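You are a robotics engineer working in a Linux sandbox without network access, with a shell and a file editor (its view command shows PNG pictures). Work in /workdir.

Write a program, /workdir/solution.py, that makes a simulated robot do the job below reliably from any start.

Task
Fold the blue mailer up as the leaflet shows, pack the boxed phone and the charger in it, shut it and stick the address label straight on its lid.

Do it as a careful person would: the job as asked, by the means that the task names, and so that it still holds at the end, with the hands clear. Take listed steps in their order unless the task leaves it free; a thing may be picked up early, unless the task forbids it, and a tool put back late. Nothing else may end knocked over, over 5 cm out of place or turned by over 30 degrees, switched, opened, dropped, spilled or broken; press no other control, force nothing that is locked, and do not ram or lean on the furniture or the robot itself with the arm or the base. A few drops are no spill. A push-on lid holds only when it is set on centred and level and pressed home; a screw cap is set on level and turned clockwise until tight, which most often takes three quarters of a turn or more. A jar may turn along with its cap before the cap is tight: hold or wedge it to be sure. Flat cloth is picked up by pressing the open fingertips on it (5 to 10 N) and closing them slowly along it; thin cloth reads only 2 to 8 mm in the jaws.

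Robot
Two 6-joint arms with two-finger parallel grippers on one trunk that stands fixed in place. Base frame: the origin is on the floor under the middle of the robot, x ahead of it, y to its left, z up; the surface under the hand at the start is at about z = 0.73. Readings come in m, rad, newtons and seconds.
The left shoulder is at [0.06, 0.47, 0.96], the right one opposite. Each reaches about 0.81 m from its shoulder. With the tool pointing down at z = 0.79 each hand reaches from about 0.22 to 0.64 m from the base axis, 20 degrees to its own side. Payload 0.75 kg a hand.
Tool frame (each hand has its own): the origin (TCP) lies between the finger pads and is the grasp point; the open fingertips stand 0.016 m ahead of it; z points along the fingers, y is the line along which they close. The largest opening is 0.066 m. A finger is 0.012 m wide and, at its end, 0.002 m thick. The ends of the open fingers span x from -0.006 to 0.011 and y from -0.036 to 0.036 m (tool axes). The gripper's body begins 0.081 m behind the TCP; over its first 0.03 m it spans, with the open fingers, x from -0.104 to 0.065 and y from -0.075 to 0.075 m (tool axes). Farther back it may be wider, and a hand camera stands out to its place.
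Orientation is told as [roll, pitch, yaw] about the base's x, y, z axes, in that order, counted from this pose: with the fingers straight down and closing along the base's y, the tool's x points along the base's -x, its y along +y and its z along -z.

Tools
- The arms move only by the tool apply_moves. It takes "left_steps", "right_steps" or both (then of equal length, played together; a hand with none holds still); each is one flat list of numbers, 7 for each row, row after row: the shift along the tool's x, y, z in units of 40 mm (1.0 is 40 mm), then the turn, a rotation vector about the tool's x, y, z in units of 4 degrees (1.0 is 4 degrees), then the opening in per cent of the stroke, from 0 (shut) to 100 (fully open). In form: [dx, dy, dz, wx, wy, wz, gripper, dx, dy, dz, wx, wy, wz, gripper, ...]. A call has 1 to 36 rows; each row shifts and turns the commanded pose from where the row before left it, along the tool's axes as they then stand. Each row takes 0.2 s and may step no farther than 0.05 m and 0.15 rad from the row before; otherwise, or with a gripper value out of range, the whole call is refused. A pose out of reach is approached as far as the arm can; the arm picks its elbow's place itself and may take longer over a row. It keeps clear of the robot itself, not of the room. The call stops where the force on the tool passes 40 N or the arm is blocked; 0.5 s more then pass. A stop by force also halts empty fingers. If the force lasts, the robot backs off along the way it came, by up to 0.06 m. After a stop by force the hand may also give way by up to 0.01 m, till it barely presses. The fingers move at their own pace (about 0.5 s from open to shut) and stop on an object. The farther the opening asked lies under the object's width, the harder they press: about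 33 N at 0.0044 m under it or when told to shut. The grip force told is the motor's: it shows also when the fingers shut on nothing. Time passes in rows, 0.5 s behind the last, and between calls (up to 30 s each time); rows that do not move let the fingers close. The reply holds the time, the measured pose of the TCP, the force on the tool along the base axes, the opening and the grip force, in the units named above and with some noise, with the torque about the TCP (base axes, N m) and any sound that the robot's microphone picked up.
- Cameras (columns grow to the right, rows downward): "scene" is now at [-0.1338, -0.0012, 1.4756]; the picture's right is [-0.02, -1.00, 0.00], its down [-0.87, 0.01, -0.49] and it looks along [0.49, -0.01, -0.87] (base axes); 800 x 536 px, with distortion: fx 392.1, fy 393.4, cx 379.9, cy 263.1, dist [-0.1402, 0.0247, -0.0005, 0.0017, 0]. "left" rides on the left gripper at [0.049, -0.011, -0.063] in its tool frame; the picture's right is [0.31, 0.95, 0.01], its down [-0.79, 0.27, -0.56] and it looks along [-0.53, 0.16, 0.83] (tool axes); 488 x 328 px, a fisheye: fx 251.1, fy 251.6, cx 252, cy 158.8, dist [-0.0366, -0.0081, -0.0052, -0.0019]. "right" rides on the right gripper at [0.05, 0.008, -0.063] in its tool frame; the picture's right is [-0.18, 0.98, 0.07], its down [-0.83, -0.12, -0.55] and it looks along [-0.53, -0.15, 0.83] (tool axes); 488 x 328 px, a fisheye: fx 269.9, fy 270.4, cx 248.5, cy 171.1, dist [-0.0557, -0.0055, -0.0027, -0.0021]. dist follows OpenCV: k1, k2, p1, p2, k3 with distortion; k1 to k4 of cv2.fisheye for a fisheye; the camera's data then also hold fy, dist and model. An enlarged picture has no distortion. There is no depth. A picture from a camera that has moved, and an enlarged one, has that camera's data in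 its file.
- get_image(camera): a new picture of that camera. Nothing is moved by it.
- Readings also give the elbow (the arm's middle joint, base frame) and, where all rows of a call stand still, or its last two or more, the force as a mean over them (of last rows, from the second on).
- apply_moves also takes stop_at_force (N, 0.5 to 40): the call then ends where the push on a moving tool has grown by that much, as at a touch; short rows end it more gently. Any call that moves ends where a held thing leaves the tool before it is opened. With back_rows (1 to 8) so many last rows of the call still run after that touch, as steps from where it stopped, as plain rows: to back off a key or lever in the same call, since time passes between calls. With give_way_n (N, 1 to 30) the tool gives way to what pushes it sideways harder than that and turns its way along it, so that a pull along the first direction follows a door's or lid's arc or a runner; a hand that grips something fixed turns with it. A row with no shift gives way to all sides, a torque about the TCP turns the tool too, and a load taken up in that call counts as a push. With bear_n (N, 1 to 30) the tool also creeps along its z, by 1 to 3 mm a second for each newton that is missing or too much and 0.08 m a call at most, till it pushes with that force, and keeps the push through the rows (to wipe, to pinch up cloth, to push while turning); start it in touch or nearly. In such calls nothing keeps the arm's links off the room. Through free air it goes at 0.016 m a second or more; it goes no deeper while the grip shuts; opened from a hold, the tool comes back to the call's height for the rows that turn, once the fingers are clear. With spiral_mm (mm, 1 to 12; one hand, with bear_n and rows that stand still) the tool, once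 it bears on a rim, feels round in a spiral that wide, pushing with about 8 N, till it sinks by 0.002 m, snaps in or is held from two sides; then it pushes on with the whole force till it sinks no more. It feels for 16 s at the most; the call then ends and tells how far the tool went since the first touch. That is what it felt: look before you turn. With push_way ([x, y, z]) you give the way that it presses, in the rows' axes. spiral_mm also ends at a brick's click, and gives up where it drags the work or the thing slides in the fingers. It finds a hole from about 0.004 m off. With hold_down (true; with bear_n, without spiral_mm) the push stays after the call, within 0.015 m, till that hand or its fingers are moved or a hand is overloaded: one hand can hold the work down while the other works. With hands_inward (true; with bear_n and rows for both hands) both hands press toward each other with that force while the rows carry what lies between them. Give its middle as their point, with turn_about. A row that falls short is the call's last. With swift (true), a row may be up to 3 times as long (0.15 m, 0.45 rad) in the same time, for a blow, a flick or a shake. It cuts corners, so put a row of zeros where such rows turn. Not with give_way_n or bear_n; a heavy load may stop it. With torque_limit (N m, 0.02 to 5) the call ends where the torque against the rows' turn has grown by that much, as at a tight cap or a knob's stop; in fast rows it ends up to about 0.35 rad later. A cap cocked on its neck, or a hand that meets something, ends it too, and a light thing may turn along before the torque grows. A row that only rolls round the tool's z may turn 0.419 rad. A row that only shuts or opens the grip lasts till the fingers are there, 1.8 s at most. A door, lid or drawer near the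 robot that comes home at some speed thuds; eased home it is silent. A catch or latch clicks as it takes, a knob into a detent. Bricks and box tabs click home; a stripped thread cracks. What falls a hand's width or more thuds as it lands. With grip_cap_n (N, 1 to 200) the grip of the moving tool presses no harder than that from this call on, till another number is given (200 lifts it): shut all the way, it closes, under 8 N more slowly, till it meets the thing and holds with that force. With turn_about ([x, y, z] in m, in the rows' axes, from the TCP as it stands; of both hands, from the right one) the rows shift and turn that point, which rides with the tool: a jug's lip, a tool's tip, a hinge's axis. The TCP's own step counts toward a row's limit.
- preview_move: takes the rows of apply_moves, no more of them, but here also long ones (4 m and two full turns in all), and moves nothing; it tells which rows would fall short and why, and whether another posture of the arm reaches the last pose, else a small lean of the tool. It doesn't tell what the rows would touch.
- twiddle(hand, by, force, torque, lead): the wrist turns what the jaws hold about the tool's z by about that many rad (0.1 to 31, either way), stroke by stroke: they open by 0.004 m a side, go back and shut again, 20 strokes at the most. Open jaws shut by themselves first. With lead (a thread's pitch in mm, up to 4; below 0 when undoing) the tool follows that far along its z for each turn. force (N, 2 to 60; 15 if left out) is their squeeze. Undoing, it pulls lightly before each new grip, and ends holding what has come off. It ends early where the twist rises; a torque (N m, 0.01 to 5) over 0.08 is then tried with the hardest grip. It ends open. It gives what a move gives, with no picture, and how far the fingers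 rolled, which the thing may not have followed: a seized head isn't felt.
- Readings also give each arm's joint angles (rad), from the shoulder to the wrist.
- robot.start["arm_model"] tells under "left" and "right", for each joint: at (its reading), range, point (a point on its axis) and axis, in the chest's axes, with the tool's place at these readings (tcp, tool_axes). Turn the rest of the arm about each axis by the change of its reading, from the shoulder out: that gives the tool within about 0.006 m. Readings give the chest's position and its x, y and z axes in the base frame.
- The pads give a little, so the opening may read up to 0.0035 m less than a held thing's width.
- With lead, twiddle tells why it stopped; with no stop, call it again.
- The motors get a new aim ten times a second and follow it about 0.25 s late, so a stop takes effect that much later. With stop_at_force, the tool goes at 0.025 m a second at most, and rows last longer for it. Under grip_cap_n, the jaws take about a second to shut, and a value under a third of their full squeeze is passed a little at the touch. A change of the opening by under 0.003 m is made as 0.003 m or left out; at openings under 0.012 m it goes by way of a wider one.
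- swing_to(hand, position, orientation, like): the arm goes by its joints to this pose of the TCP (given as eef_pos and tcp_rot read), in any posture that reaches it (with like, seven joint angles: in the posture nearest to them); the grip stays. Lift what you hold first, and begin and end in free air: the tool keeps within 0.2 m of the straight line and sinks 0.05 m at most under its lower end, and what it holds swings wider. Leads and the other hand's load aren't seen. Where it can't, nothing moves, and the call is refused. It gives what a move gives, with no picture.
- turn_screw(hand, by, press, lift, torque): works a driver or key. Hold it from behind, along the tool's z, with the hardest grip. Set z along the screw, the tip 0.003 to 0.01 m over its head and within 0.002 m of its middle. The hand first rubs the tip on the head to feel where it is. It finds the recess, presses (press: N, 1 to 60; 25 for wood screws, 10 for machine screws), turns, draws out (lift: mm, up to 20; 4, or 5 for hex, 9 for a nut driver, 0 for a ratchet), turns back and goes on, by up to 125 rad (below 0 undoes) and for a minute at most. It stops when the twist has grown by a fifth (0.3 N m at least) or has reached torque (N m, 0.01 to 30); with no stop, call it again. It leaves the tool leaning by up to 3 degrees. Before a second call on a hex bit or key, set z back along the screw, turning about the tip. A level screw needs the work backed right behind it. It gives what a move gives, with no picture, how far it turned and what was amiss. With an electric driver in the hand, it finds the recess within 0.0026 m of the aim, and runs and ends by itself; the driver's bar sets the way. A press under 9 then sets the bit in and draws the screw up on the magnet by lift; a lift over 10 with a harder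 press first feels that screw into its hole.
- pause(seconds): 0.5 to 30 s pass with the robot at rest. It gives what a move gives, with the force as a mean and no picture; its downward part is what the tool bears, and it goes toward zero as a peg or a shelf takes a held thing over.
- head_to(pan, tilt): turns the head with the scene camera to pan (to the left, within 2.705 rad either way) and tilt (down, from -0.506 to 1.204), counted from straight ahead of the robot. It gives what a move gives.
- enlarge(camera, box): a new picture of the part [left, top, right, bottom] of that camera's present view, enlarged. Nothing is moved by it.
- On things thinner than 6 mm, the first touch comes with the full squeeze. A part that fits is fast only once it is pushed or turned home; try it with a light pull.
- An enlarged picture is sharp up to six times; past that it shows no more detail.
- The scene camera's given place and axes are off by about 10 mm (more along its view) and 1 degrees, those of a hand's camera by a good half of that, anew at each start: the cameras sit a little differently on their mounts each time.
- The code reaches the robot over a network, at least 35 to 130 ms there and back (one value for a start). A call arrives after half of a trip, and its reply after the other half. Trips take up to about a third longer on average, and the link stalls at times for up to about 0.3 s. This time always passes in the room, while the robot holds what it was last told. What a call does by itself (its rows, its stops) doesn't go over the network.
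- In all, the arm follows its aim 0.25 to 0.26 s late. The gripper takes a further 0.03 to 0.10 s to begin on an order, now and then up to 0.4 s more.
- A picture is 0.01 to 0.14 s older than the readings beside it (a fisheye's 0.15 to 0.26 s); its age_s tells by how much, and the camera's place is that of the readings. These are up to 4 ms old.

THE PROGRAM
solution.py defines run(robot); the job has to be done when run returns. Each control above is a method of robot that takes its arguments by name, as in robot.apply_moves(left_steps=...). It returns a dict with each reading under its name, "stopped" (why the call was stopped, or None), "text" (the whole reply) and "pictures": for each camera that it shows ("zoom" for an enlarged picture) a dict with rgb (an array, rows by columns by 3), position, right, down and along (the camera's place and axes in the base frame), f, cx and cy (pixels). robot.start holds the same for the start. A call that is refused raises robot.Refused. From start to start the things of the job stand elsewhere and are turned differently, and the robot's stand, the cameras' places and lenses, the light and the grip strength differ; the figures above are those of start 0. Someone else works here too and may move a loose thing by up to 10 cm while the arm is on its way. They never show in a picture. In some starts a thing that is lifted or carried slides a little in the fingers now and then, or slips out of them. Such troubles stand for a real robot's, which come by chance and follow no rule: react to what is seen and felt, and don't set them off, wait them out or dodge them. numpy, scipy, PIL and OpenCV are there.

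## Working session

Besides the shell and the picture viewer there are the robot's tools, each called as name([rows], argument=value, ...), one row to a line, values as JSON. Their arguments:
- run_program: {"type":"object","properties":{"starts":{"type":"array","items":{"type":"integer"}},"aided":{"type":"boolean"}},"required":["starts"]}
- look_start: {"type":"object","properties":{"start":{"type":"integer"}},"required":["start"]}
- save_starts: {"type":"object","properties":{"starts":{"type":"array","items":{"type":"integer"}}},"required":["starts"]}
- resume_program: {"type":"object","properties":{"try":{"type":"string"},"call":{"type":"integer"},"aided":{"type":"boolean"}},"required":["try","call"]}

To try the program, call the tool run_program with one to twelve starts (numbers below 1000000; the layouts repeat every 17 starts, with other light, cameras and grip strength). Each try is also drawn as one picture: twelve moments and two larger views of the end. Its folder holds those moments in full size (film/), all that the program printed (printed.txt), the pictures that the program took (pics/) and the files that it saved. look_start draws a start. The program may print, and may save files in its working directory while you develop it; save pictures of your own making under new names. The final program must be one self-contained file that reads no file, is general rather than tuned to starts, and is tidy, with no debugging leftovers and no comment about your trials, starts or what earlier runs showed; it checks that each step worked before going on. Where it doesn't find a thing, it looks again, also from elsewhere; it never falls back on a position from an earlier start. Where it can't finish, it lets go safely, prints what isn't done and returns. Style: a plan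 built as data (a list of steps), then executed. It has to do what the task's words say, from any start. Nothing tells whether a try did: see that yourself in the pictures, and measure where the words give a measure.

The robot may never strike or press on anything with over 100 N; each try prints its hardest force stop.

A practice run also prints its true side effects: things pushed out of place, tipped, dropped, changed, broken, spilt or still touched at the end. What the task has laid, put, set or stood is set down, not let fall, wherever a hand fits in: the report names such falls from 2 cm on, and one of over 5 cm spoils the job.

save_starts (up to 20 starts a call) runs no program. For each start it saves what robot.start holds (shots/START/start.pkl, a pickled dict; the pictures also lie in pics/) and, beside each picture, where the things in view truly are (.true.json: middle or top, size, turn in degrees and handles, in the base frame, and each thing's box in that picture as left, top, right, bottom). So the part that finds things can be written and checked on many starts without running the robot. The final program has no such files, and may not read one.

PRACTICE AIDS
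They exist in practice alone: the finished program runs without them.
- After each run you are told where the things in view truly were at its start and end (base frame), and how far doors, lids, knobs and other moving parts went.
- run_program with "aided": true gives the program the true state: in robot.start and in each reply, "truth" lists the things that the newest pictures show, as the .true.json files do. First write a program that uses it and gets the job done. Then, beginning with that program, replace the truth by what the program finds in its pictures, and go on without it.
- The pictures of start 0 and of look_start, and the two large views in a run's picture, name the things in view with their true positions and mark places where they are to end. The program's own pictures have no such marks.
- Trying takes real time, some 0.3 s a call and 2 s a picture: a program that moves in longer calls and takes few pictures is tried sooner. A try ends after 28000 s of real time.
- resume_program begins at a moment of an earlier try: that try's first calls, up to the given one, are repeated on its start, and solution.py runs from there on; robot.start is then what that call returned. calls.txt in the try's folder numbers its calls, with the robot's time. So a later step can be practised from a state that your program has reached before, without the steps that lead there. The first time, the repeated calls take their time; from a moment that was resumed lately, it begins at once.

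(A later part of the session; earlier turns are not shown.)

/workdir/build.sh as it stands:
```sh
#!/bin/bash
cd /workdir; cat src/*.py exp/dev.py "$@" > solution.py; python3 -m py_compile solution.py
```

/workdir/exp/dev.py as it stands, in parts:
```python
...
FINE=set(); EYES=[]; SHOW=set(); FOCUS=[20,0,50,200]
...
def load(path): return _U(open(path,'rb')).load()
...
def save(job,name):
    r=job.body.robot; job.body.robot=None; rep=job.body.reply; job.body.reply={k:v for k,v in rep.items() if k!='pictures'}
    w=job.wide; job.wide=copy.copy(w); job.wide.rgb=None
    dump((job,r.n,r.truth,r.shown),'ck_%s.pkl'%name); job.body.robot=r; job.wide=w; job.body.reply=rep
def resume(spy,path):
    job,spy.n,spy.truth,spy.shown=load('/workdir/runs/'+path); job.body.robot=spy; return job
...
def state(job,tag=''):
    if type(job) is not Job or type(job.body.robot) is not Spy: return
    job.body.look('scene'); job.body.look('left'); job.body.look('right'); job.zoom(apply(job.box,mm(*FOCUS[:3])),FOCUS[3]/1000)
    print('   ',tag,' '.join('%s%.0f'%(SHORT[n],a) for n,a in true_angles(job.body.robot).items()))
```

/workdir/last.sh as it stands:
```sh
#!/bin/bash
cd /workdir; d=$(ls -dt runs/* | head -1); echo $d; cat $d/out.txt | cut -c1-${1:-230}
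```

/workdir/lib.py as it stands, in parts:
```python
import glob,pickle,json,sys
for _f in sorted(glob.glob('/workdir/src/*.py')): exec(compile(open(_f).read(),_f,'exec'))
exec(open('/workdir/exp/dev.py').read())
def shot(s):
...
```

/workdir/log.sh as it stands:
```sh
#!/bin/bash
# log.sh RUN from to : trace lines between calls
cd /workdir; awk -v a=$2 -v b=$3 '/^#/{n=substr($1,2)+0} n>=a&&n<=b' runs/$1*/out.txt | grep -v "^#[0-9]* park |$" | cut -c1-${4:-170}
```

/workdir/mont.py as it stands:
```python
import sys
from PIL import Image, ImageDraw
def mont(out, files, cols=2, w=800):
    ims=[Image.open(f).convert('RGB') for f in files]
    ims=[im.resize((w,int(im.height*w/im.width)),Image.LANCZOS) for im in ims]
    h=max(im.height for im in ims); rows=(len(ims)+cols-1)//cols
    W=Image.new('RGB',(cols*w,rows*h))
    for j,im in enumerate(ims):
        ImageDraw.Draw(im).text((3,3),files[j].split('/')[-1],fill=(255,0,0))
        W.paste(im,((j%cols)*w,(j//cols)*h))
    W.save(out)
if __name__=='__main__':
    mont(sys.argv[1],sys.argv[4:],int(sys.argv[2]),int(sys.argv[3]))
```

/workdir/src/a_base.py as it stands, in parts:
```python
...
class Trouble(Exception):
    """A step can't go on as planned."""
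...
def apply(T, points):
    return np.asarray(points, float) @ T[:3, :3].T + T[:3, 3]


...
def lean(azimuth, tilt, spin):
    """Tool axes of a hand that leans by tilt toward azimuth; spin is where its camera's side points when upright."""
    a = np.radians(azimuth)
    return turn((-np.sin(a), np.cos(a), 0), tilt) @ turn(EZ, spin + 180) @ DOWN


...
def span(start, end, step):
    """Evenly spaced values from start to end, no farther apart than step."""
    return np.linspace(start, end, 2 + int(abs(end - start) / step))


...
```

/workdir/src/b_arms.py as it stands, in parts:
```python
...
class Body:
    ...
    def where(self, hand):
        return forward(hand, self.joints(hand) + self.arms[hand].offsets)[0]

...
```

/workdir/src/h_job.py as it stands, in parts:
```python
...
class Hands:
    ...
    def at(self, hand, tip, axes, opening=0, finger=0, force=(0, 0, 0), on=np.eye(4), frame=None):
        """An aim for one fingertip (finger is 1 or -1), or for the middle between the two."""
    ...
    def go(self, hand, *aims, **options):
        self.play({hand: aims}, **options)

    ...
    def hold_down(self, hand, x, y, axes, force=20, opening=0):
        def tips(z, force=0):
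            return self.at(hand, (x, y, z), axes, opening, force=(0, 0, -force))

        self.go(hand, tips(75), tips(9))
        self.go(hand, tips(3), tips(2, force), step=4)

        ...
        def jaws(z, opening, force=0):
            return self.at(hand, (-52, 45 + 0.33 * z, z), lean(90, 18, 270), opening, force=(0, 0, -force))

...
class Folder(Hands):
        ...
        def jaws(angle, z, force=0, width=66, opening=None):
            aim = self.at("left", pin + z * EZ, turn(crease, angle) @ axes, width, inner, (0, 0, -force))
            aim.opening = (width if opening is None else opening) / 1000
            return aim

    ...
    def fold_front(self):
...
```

```bash
cd /workdir && cat > exp/r.py <<'EOF'
def main(robot):
    job=resume(robot,'059_start14/ck_3.pkl'); FINE.update(['fold_front']); FOCUS[:]=[0,0,60,150]; EYES[:]=['left','right']; job.fold_front(); state(job)
EOF
./build.sh exp/truth.py exp/r.py
```

```text
(no output)
```

resume_program(try="059_start14", call=113, aided=true)

```text
start 14: the program ran to its end; ended at 305 s after 78 calls; force stops 0; side effects: none; picture: runs/066_start14/film.png
truly, at the start (base frame, m): blue mailer middle [0.358, 0.063, 0.735], turned -126.0 degrees; boxed phone middle [0.635, 0.186, 0.742], turned -1.0 degrees; blue mailer inside top [0.361, 0.06, 0.737], turned -126.0 degrees; charger middle [0.524, 0.381, 0.742], turned 104.0 degrees; address label middle [0.478, -0.389, 0.809], turned -79.0 degrees; blue mailer front wall middle [0.293, 0.11, 0.735], turned to 0.0 degrees (shut 90.0, open 0.0); blue mailer right outer wall middle [0.285, -0.037, 0.735], turned to -0.0 degrees (shut 90.0, open 0.0); blue mailer left front ear middle [0.36, 0.201, 0.735], turned to -0.0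 degrees (shut 90.0, open 0.0); blue mailer right wall top middle [0.266, -0.063, 0.735], turned to -0.0 degrees (shut 90.0, open 0.0); blue mailer right inner wall middle [0.247, -0.089, 0.735], turned to -0.0 degrees (shut 90.0, open 0.0); blue mailer right back ear middle [0.356, -0.075, 0.735], turned to 0.0 degrees (shut 90.0, open 0.0); blue mailer right front ear middle [0.227, 0.019, 0.735], turned to -0.0 degrees (shut 90.0, open 0.0); blue mailer left outer wall middle [0.43, 0.162, 0.735], turned to -0.0 degrees (shut 90.0, open 0.0); blue mailer left wall top middle [0.45, 0.189, 0.735], turned to -0.0 degrees (shut 90.0, open 0.0); blue mailer left inner wall middle [0.469, 0.215, 0.735], turned to -0.0 degrees (shut 90.0, open 0.0); blue mailer back wall middle [0.423, 0.015, 0.735], turned to -0.0 degrees (shut 90.0, open 0.0)
truly, at the end (base frame, m): blue mailer middle [0.384, -0.003, 0.735], turned -85.0 degrees; boxed phone middle [0.579, 0.278, 0.742], turned -1.0 degrees; blue mailer inside top [0.388, -0.003, 0.737], turned -85.0 degrees; charger middle [0.524, 0.381, 0.742], turned 104.0 degrees; address label middle [0.478, -0.389, 0.809], turned -79.0 degrees; blue mailer right back ear middle [0.464, -0.109, 0.757], turned to 0.1 degrees (shut 90.0, open 0.0); blue mailer left front ear middle [0.317, 0.103, 0.763], turned to 0.0 degrees (shut 90.0, open 0.0); blue mailer back wall middle [0.454, 0.003, 0.758], turned to 49.7 degrees (shut 90.0, open 0.0); blue mailer right lid wing middle [0.514, -0.095, 0.82], turned to 0.0 degrees (shut 90.0, open 0.0); blue mailer lid middle [0.504, 0.008, 0.82], turned to 2.0 degrees (shut 90.0, open 0.0); blue mailer right outer wall middle [0.395, -0.126, 0.735], turned to 0.0 degrees (shut 90.0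, open 0.0); blue mailer right front ear middle [0.338, -0.12, 0.763], turned to 0.0 degrees (shut 90.0, open 0.0); blue mailer front wall middle [0.327, -0.008, 0.764], turned to 79.4 degrees (shut 90.0, open 0.0); blue mailer right wall top middle [0.398, -0.158, 0.735], turned to 0.9 degrees (shut 90.0, open 0.0); blue mailer left outer wall middle [0.372, 0.119, 0.735], turned to 0.0 degrees (shut 90.0, open 0.0); blue mailer left wall top middle [0.369, 0.152, 0.735], turned to 0.2 degrees (shut 90.0, open 0.0)
truly, parts that move: blue mailer front wall turns from 90 (shut) to 0 (open) degrees: 0 at the start, 0 to 133.7 on the way, 79.4 at the end; blue mailer right outer wall turns from 90 (shut) to 0 (open) degrees: -0 at the start, -0 to 2 on the way, 0 at the end; blue mailer left front ear turns from 90 (shut) to 0 (open) degrees: -0 at the start, -0 to 1.5 on the way, 0 at the end; blue mailer right wall top turns from 90 (shut) to 0 (open) degrees: -0 at the start, -0 to 1.1 on the way, 0.9 at the end; blue mailer right inner wall turns from 90 (shut) to 0 (open) degrees: -0 at the start, -0 to 0.7 on the way, 0.7 at the end; blue mailer right back ear turns from 90 (shut) to 0 (open) degrees: 0 at the start, 0 to 0.1 on the way, 0.1 at the end; blue mailer right front ear turns from 90 (shut) to 0 (open) degrees: -0 at the start, -0 to 0.6 on the way, 0 at the end; blue mailer left outer wall turns from 90 (shut) to 0 (open) degrees: -0 at the start, -0 to 1.6 on the way, 0 at the end
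```

```bash
cd /workdir && ./last.sh 150; ls runs/066_start14/pics/*.png | wc -l
```

```text
runs/066_start14
#114 park |
#115 hold_down R[28 -13 9] e[-4 -1 0] F[-4 -3 2] g28.4 |
#116 hold_down R[29 -12 3] e[-3 0 1] F[-3 -1 23] g28.4 |
#120 _trace L[-114 44 65] e[0 2 -1] F[-2 6 1] g64.8 |
#124 _trace L[-114 42 28] e[0 0 0] F[1 -1 2] g64.8 |
#128 _trace L[-115 44 2] e[-2 2 -1] F[0 3 3] g64.8 |
#132 _trace L[-103 39 12] e[4 -3 7] F[-6 4 -2] g65.6 | F27
#136 _trace L[-96 38 24] e[5 -4 6] F[-3 -5 -3] g65.6 | F40
#140 _trace L[-86 40 33] e[6 -2 4] F[-2 -8 -4] g58.8 | F53
#144 _trace L[-73 41 40] e[8 -1 3] F[-1 -8 -4] g50.8 | F67
#148 _trace L[-61 42 43] e[7 0 0] F[0 -7 -3] g42.0 | F80
#152 _trace L[-49 42 44] e[5 0 0] F[-1 -6 -4] g34.4 | F94
#156 _trace L[-36 44 43] e[7 2 -1] F[-4 -3 3] g29.6 | F112
#160 _trace L[-27 44 38] e[6 2 -3] F[-7 3 3] g29.6 | F125 ro0
#164 _trace L[-23 44 36] e[1 2 1] F[-13 12 13] g30.4 | F129
#168 _trace L[-20 41 33] e[-3 -1 5] F[-14 12 20] g30.4 | F133 box(384 -4 735 y6 t0)
#173 _trace L[-29 42 38] e[-1 0 0] F[1 -4 0] g29.2 | F119 lfe0
#177 _trace L[-42 42 42] e[0 0 -2] F[2 -4 -2] g29.2 | F100
#181 _trace L[-56 42 43] e[0 0 -1] F[0 2 -3] g28.8 | F83
#185 _trace L[-65 42 41] e[-1 0 -2] F[-2 5 0] g28.8 | F79
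#186 let_go L[-47 75 101] e[2 1 -2] F[2 -5 -1] g28.8 |
#187 let_go R[32 -49 72] e[0 0 1] F[5 4 -2] g28.4 |
     F79 B50 L2 lfe0 lo0 lt0 rfe0 rbe0 ro0 rt1 rw0
56
```

```bash
cd /workdir; f=($(ls runs/066_start14/pics/*.png)); python3 mont.py pics/m.png 3 520 ${f[@]:30:9}
```

```text
(no output)
```

View /workdir/pics/m.png

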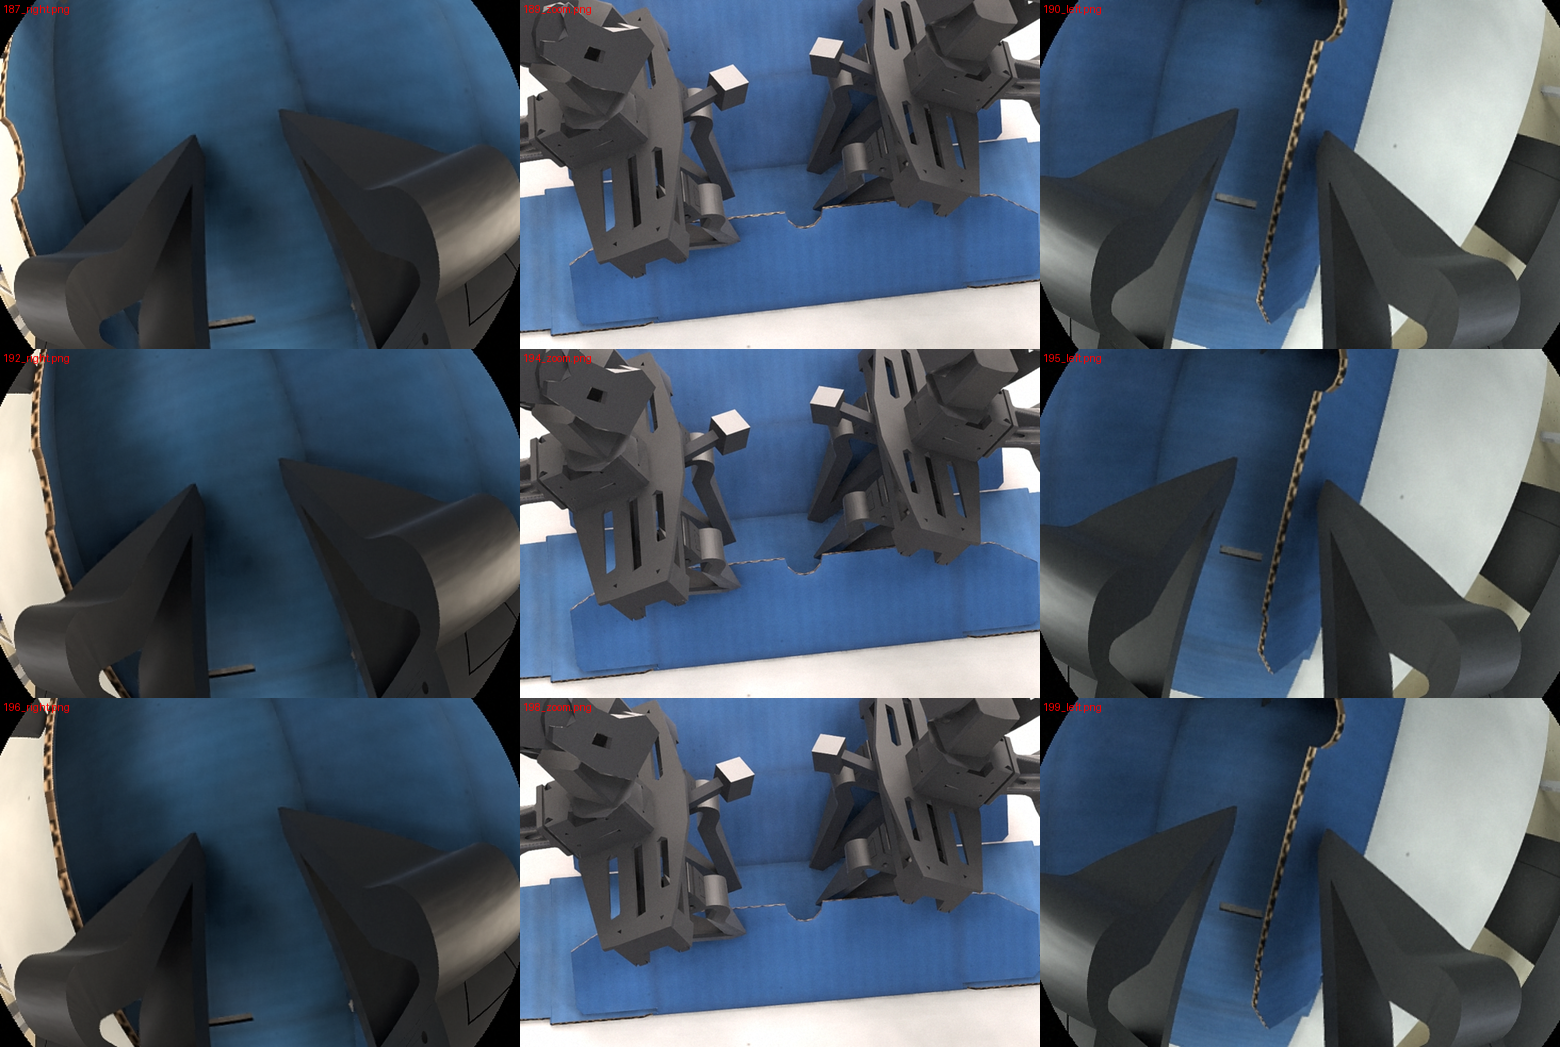

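```bash
cd /workdir && ./ed <<'EOF'
sub('h','self.hold_down("right", 32, 12, lean(90, 30, 270), 20, 28)','self.hold_down("right", 35, 12, lean(90, 30, 270))')
sub('h','''    def hold_down(self, hand, x, y, axes, force=20, opening=0):
        def tips(z, force=0):
            return self.at(hand, (x, y, z), axes, opening, force=(0, 0, -force))''','''    def hold_down(self, hand, x, y, axes, force=20):
        def tips(z, force=0):
            return self.at(hand, (x, y, z), axes, force=(0, 0, -force))''')
sub('h','span(max(20, start), 144, 14)','span(max(20, start), 146, 14)')
sub('i','{"front": (76, 85, 105)}','{"front": (81, 88, 105)}')
EOF
./log.sh 059_start8 330 400 150 | grep -E "pick|pack|STEP|locate"; cat > exp/r.py <<'EOF'
def main(robot):
    job=resume(robot,'059_start14/ck_3.pkl'); job.fold_front(); state(job)
EOF
./build.sh exp/truth.py exp/r.py
```

```text
#330 pick L[143 288 55] e[0 1 0] F[2 0 1] g64.8 |
#331 locate charger 
#332 pick L[145 288 9] e[2 1 4] F[1 -2 2] g64.8 |
#333 pick L[144 289 6] e[1 3 1] F[-1 1 4] g37.4 |
#334 pick L[144 289 40] e[1 2 0] F[0 0 -4] g37.4 | ch(524 286 770 y-76 t0)
#335 pack L[-1 1 91] e[1 1 3] F[-3 4 0] g37.4 | ch(380 -3 822 y-90 t0)
#338 pack L[0 6 47] e[1 3 2] F[-1 2 0] g37.4 | ch(381 1 778 y-89 t0)
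#339 pack L[1 5 27] e[2 2 2] F[1 -1 2] g37.4 | ch(382 0 758 y-89 t0)
#340 pack L[2 5 27] e[3 2 2] F[2 -2 2] g44.6 | ch(382 0 756 y-90 t0)
#341 pack L[2 4 49] e[3 2 4] F[-1 2 -4] g47.5 |
#342 pack L[-3 2 94] e[1 -1 4] F[1 -1 -3] g47.5 |
STEP 16 fold the tuck flap call 345 t 843
STEP 17 fold the right wing call 359 t 894
STEP 18 fold the left wing call 369 t 922
STEP 19 shut the lid call 381 t 954
```

resume_program(try="059_start14", call=113, aided=true)

```text
start 14: the program ran to its end; ended at 288 s after 14 calls; force stops 0; side effects: none; picture: runs/067_start14/film.png
truly, at the start (base frame, m): blue mailer middle [0.358, 0.063, 0.735], turned -126.0 degrees; boxed phone middle [0.635, 0.186, 0.742], turned -1.0 degrees; blue mailer inside top [0.361, 0.06, 0.737], turned -126.0 degrees; charger middle [0.524, 0.381, 0.742], turned 104.0 degrees; address label middle [0.478, -0.389, 0.809], turned -79.0 degrees; blue mailer front wall middle [0.293, 0.11, 0.735], turned to 0.0 degrees (shut 90.0, open 0.0); blue mailer right outer wall middle [0.285, -0.037, 0.735], turned to -0.0 degrees (shut 90.0, open 0.0); blue mailer left front ear middle [0.36, 0.201, 0.735], turned to -0.0 degrees (shut 90.0, open 0.0); blue mailer right wall top middle [0.266, -0.063, 0.735], turned to -0.0 degrees (shut 90.0, open 0.0); blue mailer right inner wall middle [0.247, -0.089, 0.735], turned to -0.0 degrees (shut 90.0, open 0.0); blue mailer right back ear middle [0.356, -0.075, 0.735], turned to 0.0 degrees (shut 90.0, open 0.0); blue mailer right front ear middle [0.227, 0.019, 0.735], turned to -0.0 degrees (shut 90.0, open 0.0); blue mailer left outer wall middle [0.43, 0.162, 0.735], turned to -0.0 degrees (shut 90.0, open 0.0); blue mailer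 left wall top middle [0.45, 0.189, 0.735], turned to -0.0 degrees (shut 90.0, open 0.0); blue mailer left inner wall middle [0.469, 0.215, 0.735], turned to -0.0 degrees (shut 90.0, open 0.0); blue mailer back wall middle [0.423, 0.015, 0.735], turned to -0.0 degrees (shut 90.0, open 0.0)
truly, at the end (base frame, m): blue mailer middle [0.385, -0.001, 0.735], turned -83.0 degrees; boxed phone middle [0.579, 0.278, 0.742], turned -1.0 degrees; blue mailer inside top [0.389, -0.001, 0.737], turned -83.0 degrees; charger middle [0.524, 0.381, 0.742], turned 104.0 degrees; address label middle [0.478, -0.389, 0.809], turned -79.0 degrees; blue mailer right back ear middle [0.466, -0.105, 0.757], turned to 0.1 degrees (shut 90.0, open 0.0); blue mailer left front ear middle [0.314, 0.103, 0.763], turned to -12.4 degrees (shut 90.0, open 0.0); blue mailer back wall middle [0.455, 0.007, 0.758], turned to 50.0 degrees (shut 90.0, open 0.0); blue mailer right lid wing middle [0.516, -0.091, 0.82], turned to 0.0 degrees (shut 90.0, open 0.0); blue mailer lid middle [0.504, 0.012, 0.82], turned to 2.0 degrees (shut 90.0, open 0.0); blue mailer right outer wall middle [0.399, -0.124, 0.735], turned to 0.0 degrees (shut 90.0, open 0.0); blue mailer front wall middle [0.332, -0.007, 0.765], turned to 87.1 degrees (shut 90.0, open 0.0); blue mailer right front ear middle [0.34, -0.119, 0.763], turned to -12.4 degrees (shut 90.0, open 0.0); blue mailer right wall top middle [0.402, -0.156, 0.735], turned to 1.0 degrees (shut 90.0, open 0.0); blue mailer left outer wall middle [0.371, 0.121, 0.735], turned to 0.0 degrees (shut 90.0, open 0.0); blue mailer left wall top middle [0.367, 0.153, 0.735], turned to 0.2 degrees (shut 90.0, open 0.0)
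truly, parts that move: blue mailer front wall turns from 90 (shut) to 0 (open) degrees: 0 at the start, 0 to 146 on the way, 87.1 at the end; blue mailer right outer wall turns from 90 (shut) to 0 (open) degrees: -0 at the start, -0 to 0.6 on the way, 0 at the end; blue mailer left front ear turns from 90 (shut) to 0 (open) degrees: -0 at the start, -27 to 1.1 on the way, -12.4 at the end; blue mailer right wall top turns from 90 (shut) to 0 (open) degrees: -0 at the start, -0 to 1.1 on the way, 1 at the end; blue mailer right inner wall turns from 90 (shut) to 0 (open) degrees: -0 at the start, -0 to 0.7 on the way, 0.7 at the end; blue mailer right back ear turns from 90 (shut) to 0 (open) degrees: 0 at the start, 0 to 0.1 on the way, 0.1 at the end; blue mailer right front ear turns from 90 (shut) to 0 (open) degrees: -0 at the start, -27 to 0.6 on the way, -12.4 at the end; blue mailer left outer wall turns from 90 (shut) to 0 (open) degrees: -0 at the start, -0 to -0 on the way, 0 at the end
```

```bash
cd /workdir && ./last.sh 150
```

```text
runs/067_start14
#114 park |
#115 hold_down R[30 -10 10] e[-5 2 1] F[-2 -1 2] g0.0 |
#116 hold_down R[29 -11 3] e[-6 1 1] F[-8 -4 23] g0.0 |
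#117 fold_front L[-114 42 27] e[0 0 -1] F[1 -2 2] g64.8 |
#118 fold_front L[-114 44 0] e[-1 2 -3] F[0 1 2] g64.8 |
#119 fold_front L[-13 44 30] e[3 2 3] F[-9 10 15] g31.2 | F143 lfe-14 rfe-14 ro0 box(384 -2 735 y7 t0)
#121 fold_front L[-63 42 42] e[1 0 -2] F[-2 5 1] g30.0 | F87 lfe-12 rfe-12
#122 let_go L[-48 75 101] e[2 1 -3] F[2 -6 -2] g30.0 |
#123 let_go R[35 -50 71] e[0 -1 0] F[5 4 -3] g0.0 |
     F87 B50 L2 lfe-12 lo0 lt0 rfe-12 rbe0 ro0 rt1 rw0
```

```bash
cd /workdir && ./ed <<'EOF'
sub('h','span(max(20, start), 146, 14)','span(max(20, start), 144, 14)')
sub('h','''        self.go("left", jaws(28, 66), jaws(5, 66), step=7)
        self.go("left", jaws(5, 0), grip={"left": 0}, grip_cap_n=20, rest=6)
''','''        self.go("left", jaws(40, 66), jaws(24, 66), step=7, rest=1)
        frame[:2, 3] -= self.miss("left")[:2]
        self.go("left", jaws(22, 66), jaws(5, 66), step=5, rest=1)
        if self.miss("left")[2] > 0.006:
            raise Trouble(f"a finger has landed on the {name}")
        self.go("left", jaws(5, 0), grip={"left": 0}, grip_cap_n=20, rest=6)
''')
sub('h','''    def let_go(self''','''    def miss(self, hand):
        goal = self.body.arms[hand].goal
        return apply(self.body.where(hand), goal.at) - apply(goal.T, goal.at)

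    def let_go(self''')
sub('h','''        self.go("left", jaws(-1, y, level + 5, width + 7), grip={"left": (width + 7) / 1000}, grip_cap_n=200, rest=2)
        self.grips.pop("left", None)
        self.go("left", jaws(-1, y, level + 25, width + 10), step=5)
''','''        self.go("left", jaws(-1, y, level + 5, width + 5), grip={"left": (width + 5) / 1000}, grip_cap_n=200, rest=2)
        self.grips.pop("left", None)
        self.go("left", jaws(-1, y, level + 11, width + 9), jaws(-1, y, level + 25, width + 10), step=4)
''')
EOF
ls runs/054_start*/see_*.pkl runs/059_start*/see_*.pkl | wc -l; ls -d runs/05[0-9]*; cat > vis.py <<'EOF'
import glob,sys,os
src=''.join(open(f).read() for f in sorted(glob.glob('/workdir/src/*.py')))+open('/workdir/exp/dev.py').read()
exec(compile(src,'all','exec'),globals())
from PIL import Image
def montage(ims,path,cols=3,w=520,labels=None):
    out=[]
    for i,im in enumerate(ims):
        im=np.clip(im,0,255).astype(np.uint8)
        if im.ndim==2: im=np.dstack([im]*3)
        im=cv2.resize(im,(w,int(w*ims[0].shape[0]/ims[0].shape[1])),interpolation=cv2.INTER_AREA)
        if labels: cv2.putText(im,str(labels[i]),(3,13),0,0.45,(255,0,0),1)
        out.append(im)
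    while len(out)%cols: out.append(np.zeros_like(out[0]))
    Image.fromarray(np.vstack([np.hstack(out[i:i+cols]) for i in range(0,len(out),cols)])).save(path)
def ld(f):
    d=load(f)
    for v in [d['view']] if 'view' in d else d['views']: v.rgb=v.rgb.astype(np.float32)
    return d
EOF
python3 - <<'EOF'
exec(open('/workdir/vis.py').read())
fs=sorted(glob.glob('/workdir/runs/059_start8/see_*.pkl')); print(len(fs))
ds=[ld(f) for f in fs]; ds=[d for d in ds if d['names']]
montage([d['view'].rgb for d in ds],'/workdir/pics/m.png',4,480,[d['names'] for d in ds])
EOF
```

```text
164
runs/050_start8
runs/051_start8
runs/052_start8
runs/053_start8
runs/054_start13
runs/054_start14
runs/054_start5
runs/054_start8
runs/055_start8
runs/056_start8
runs/057_start8
runs/058_start5
runs/059_start13
runs/059_start14
runs/059_start5
runs/059_start8
30
```

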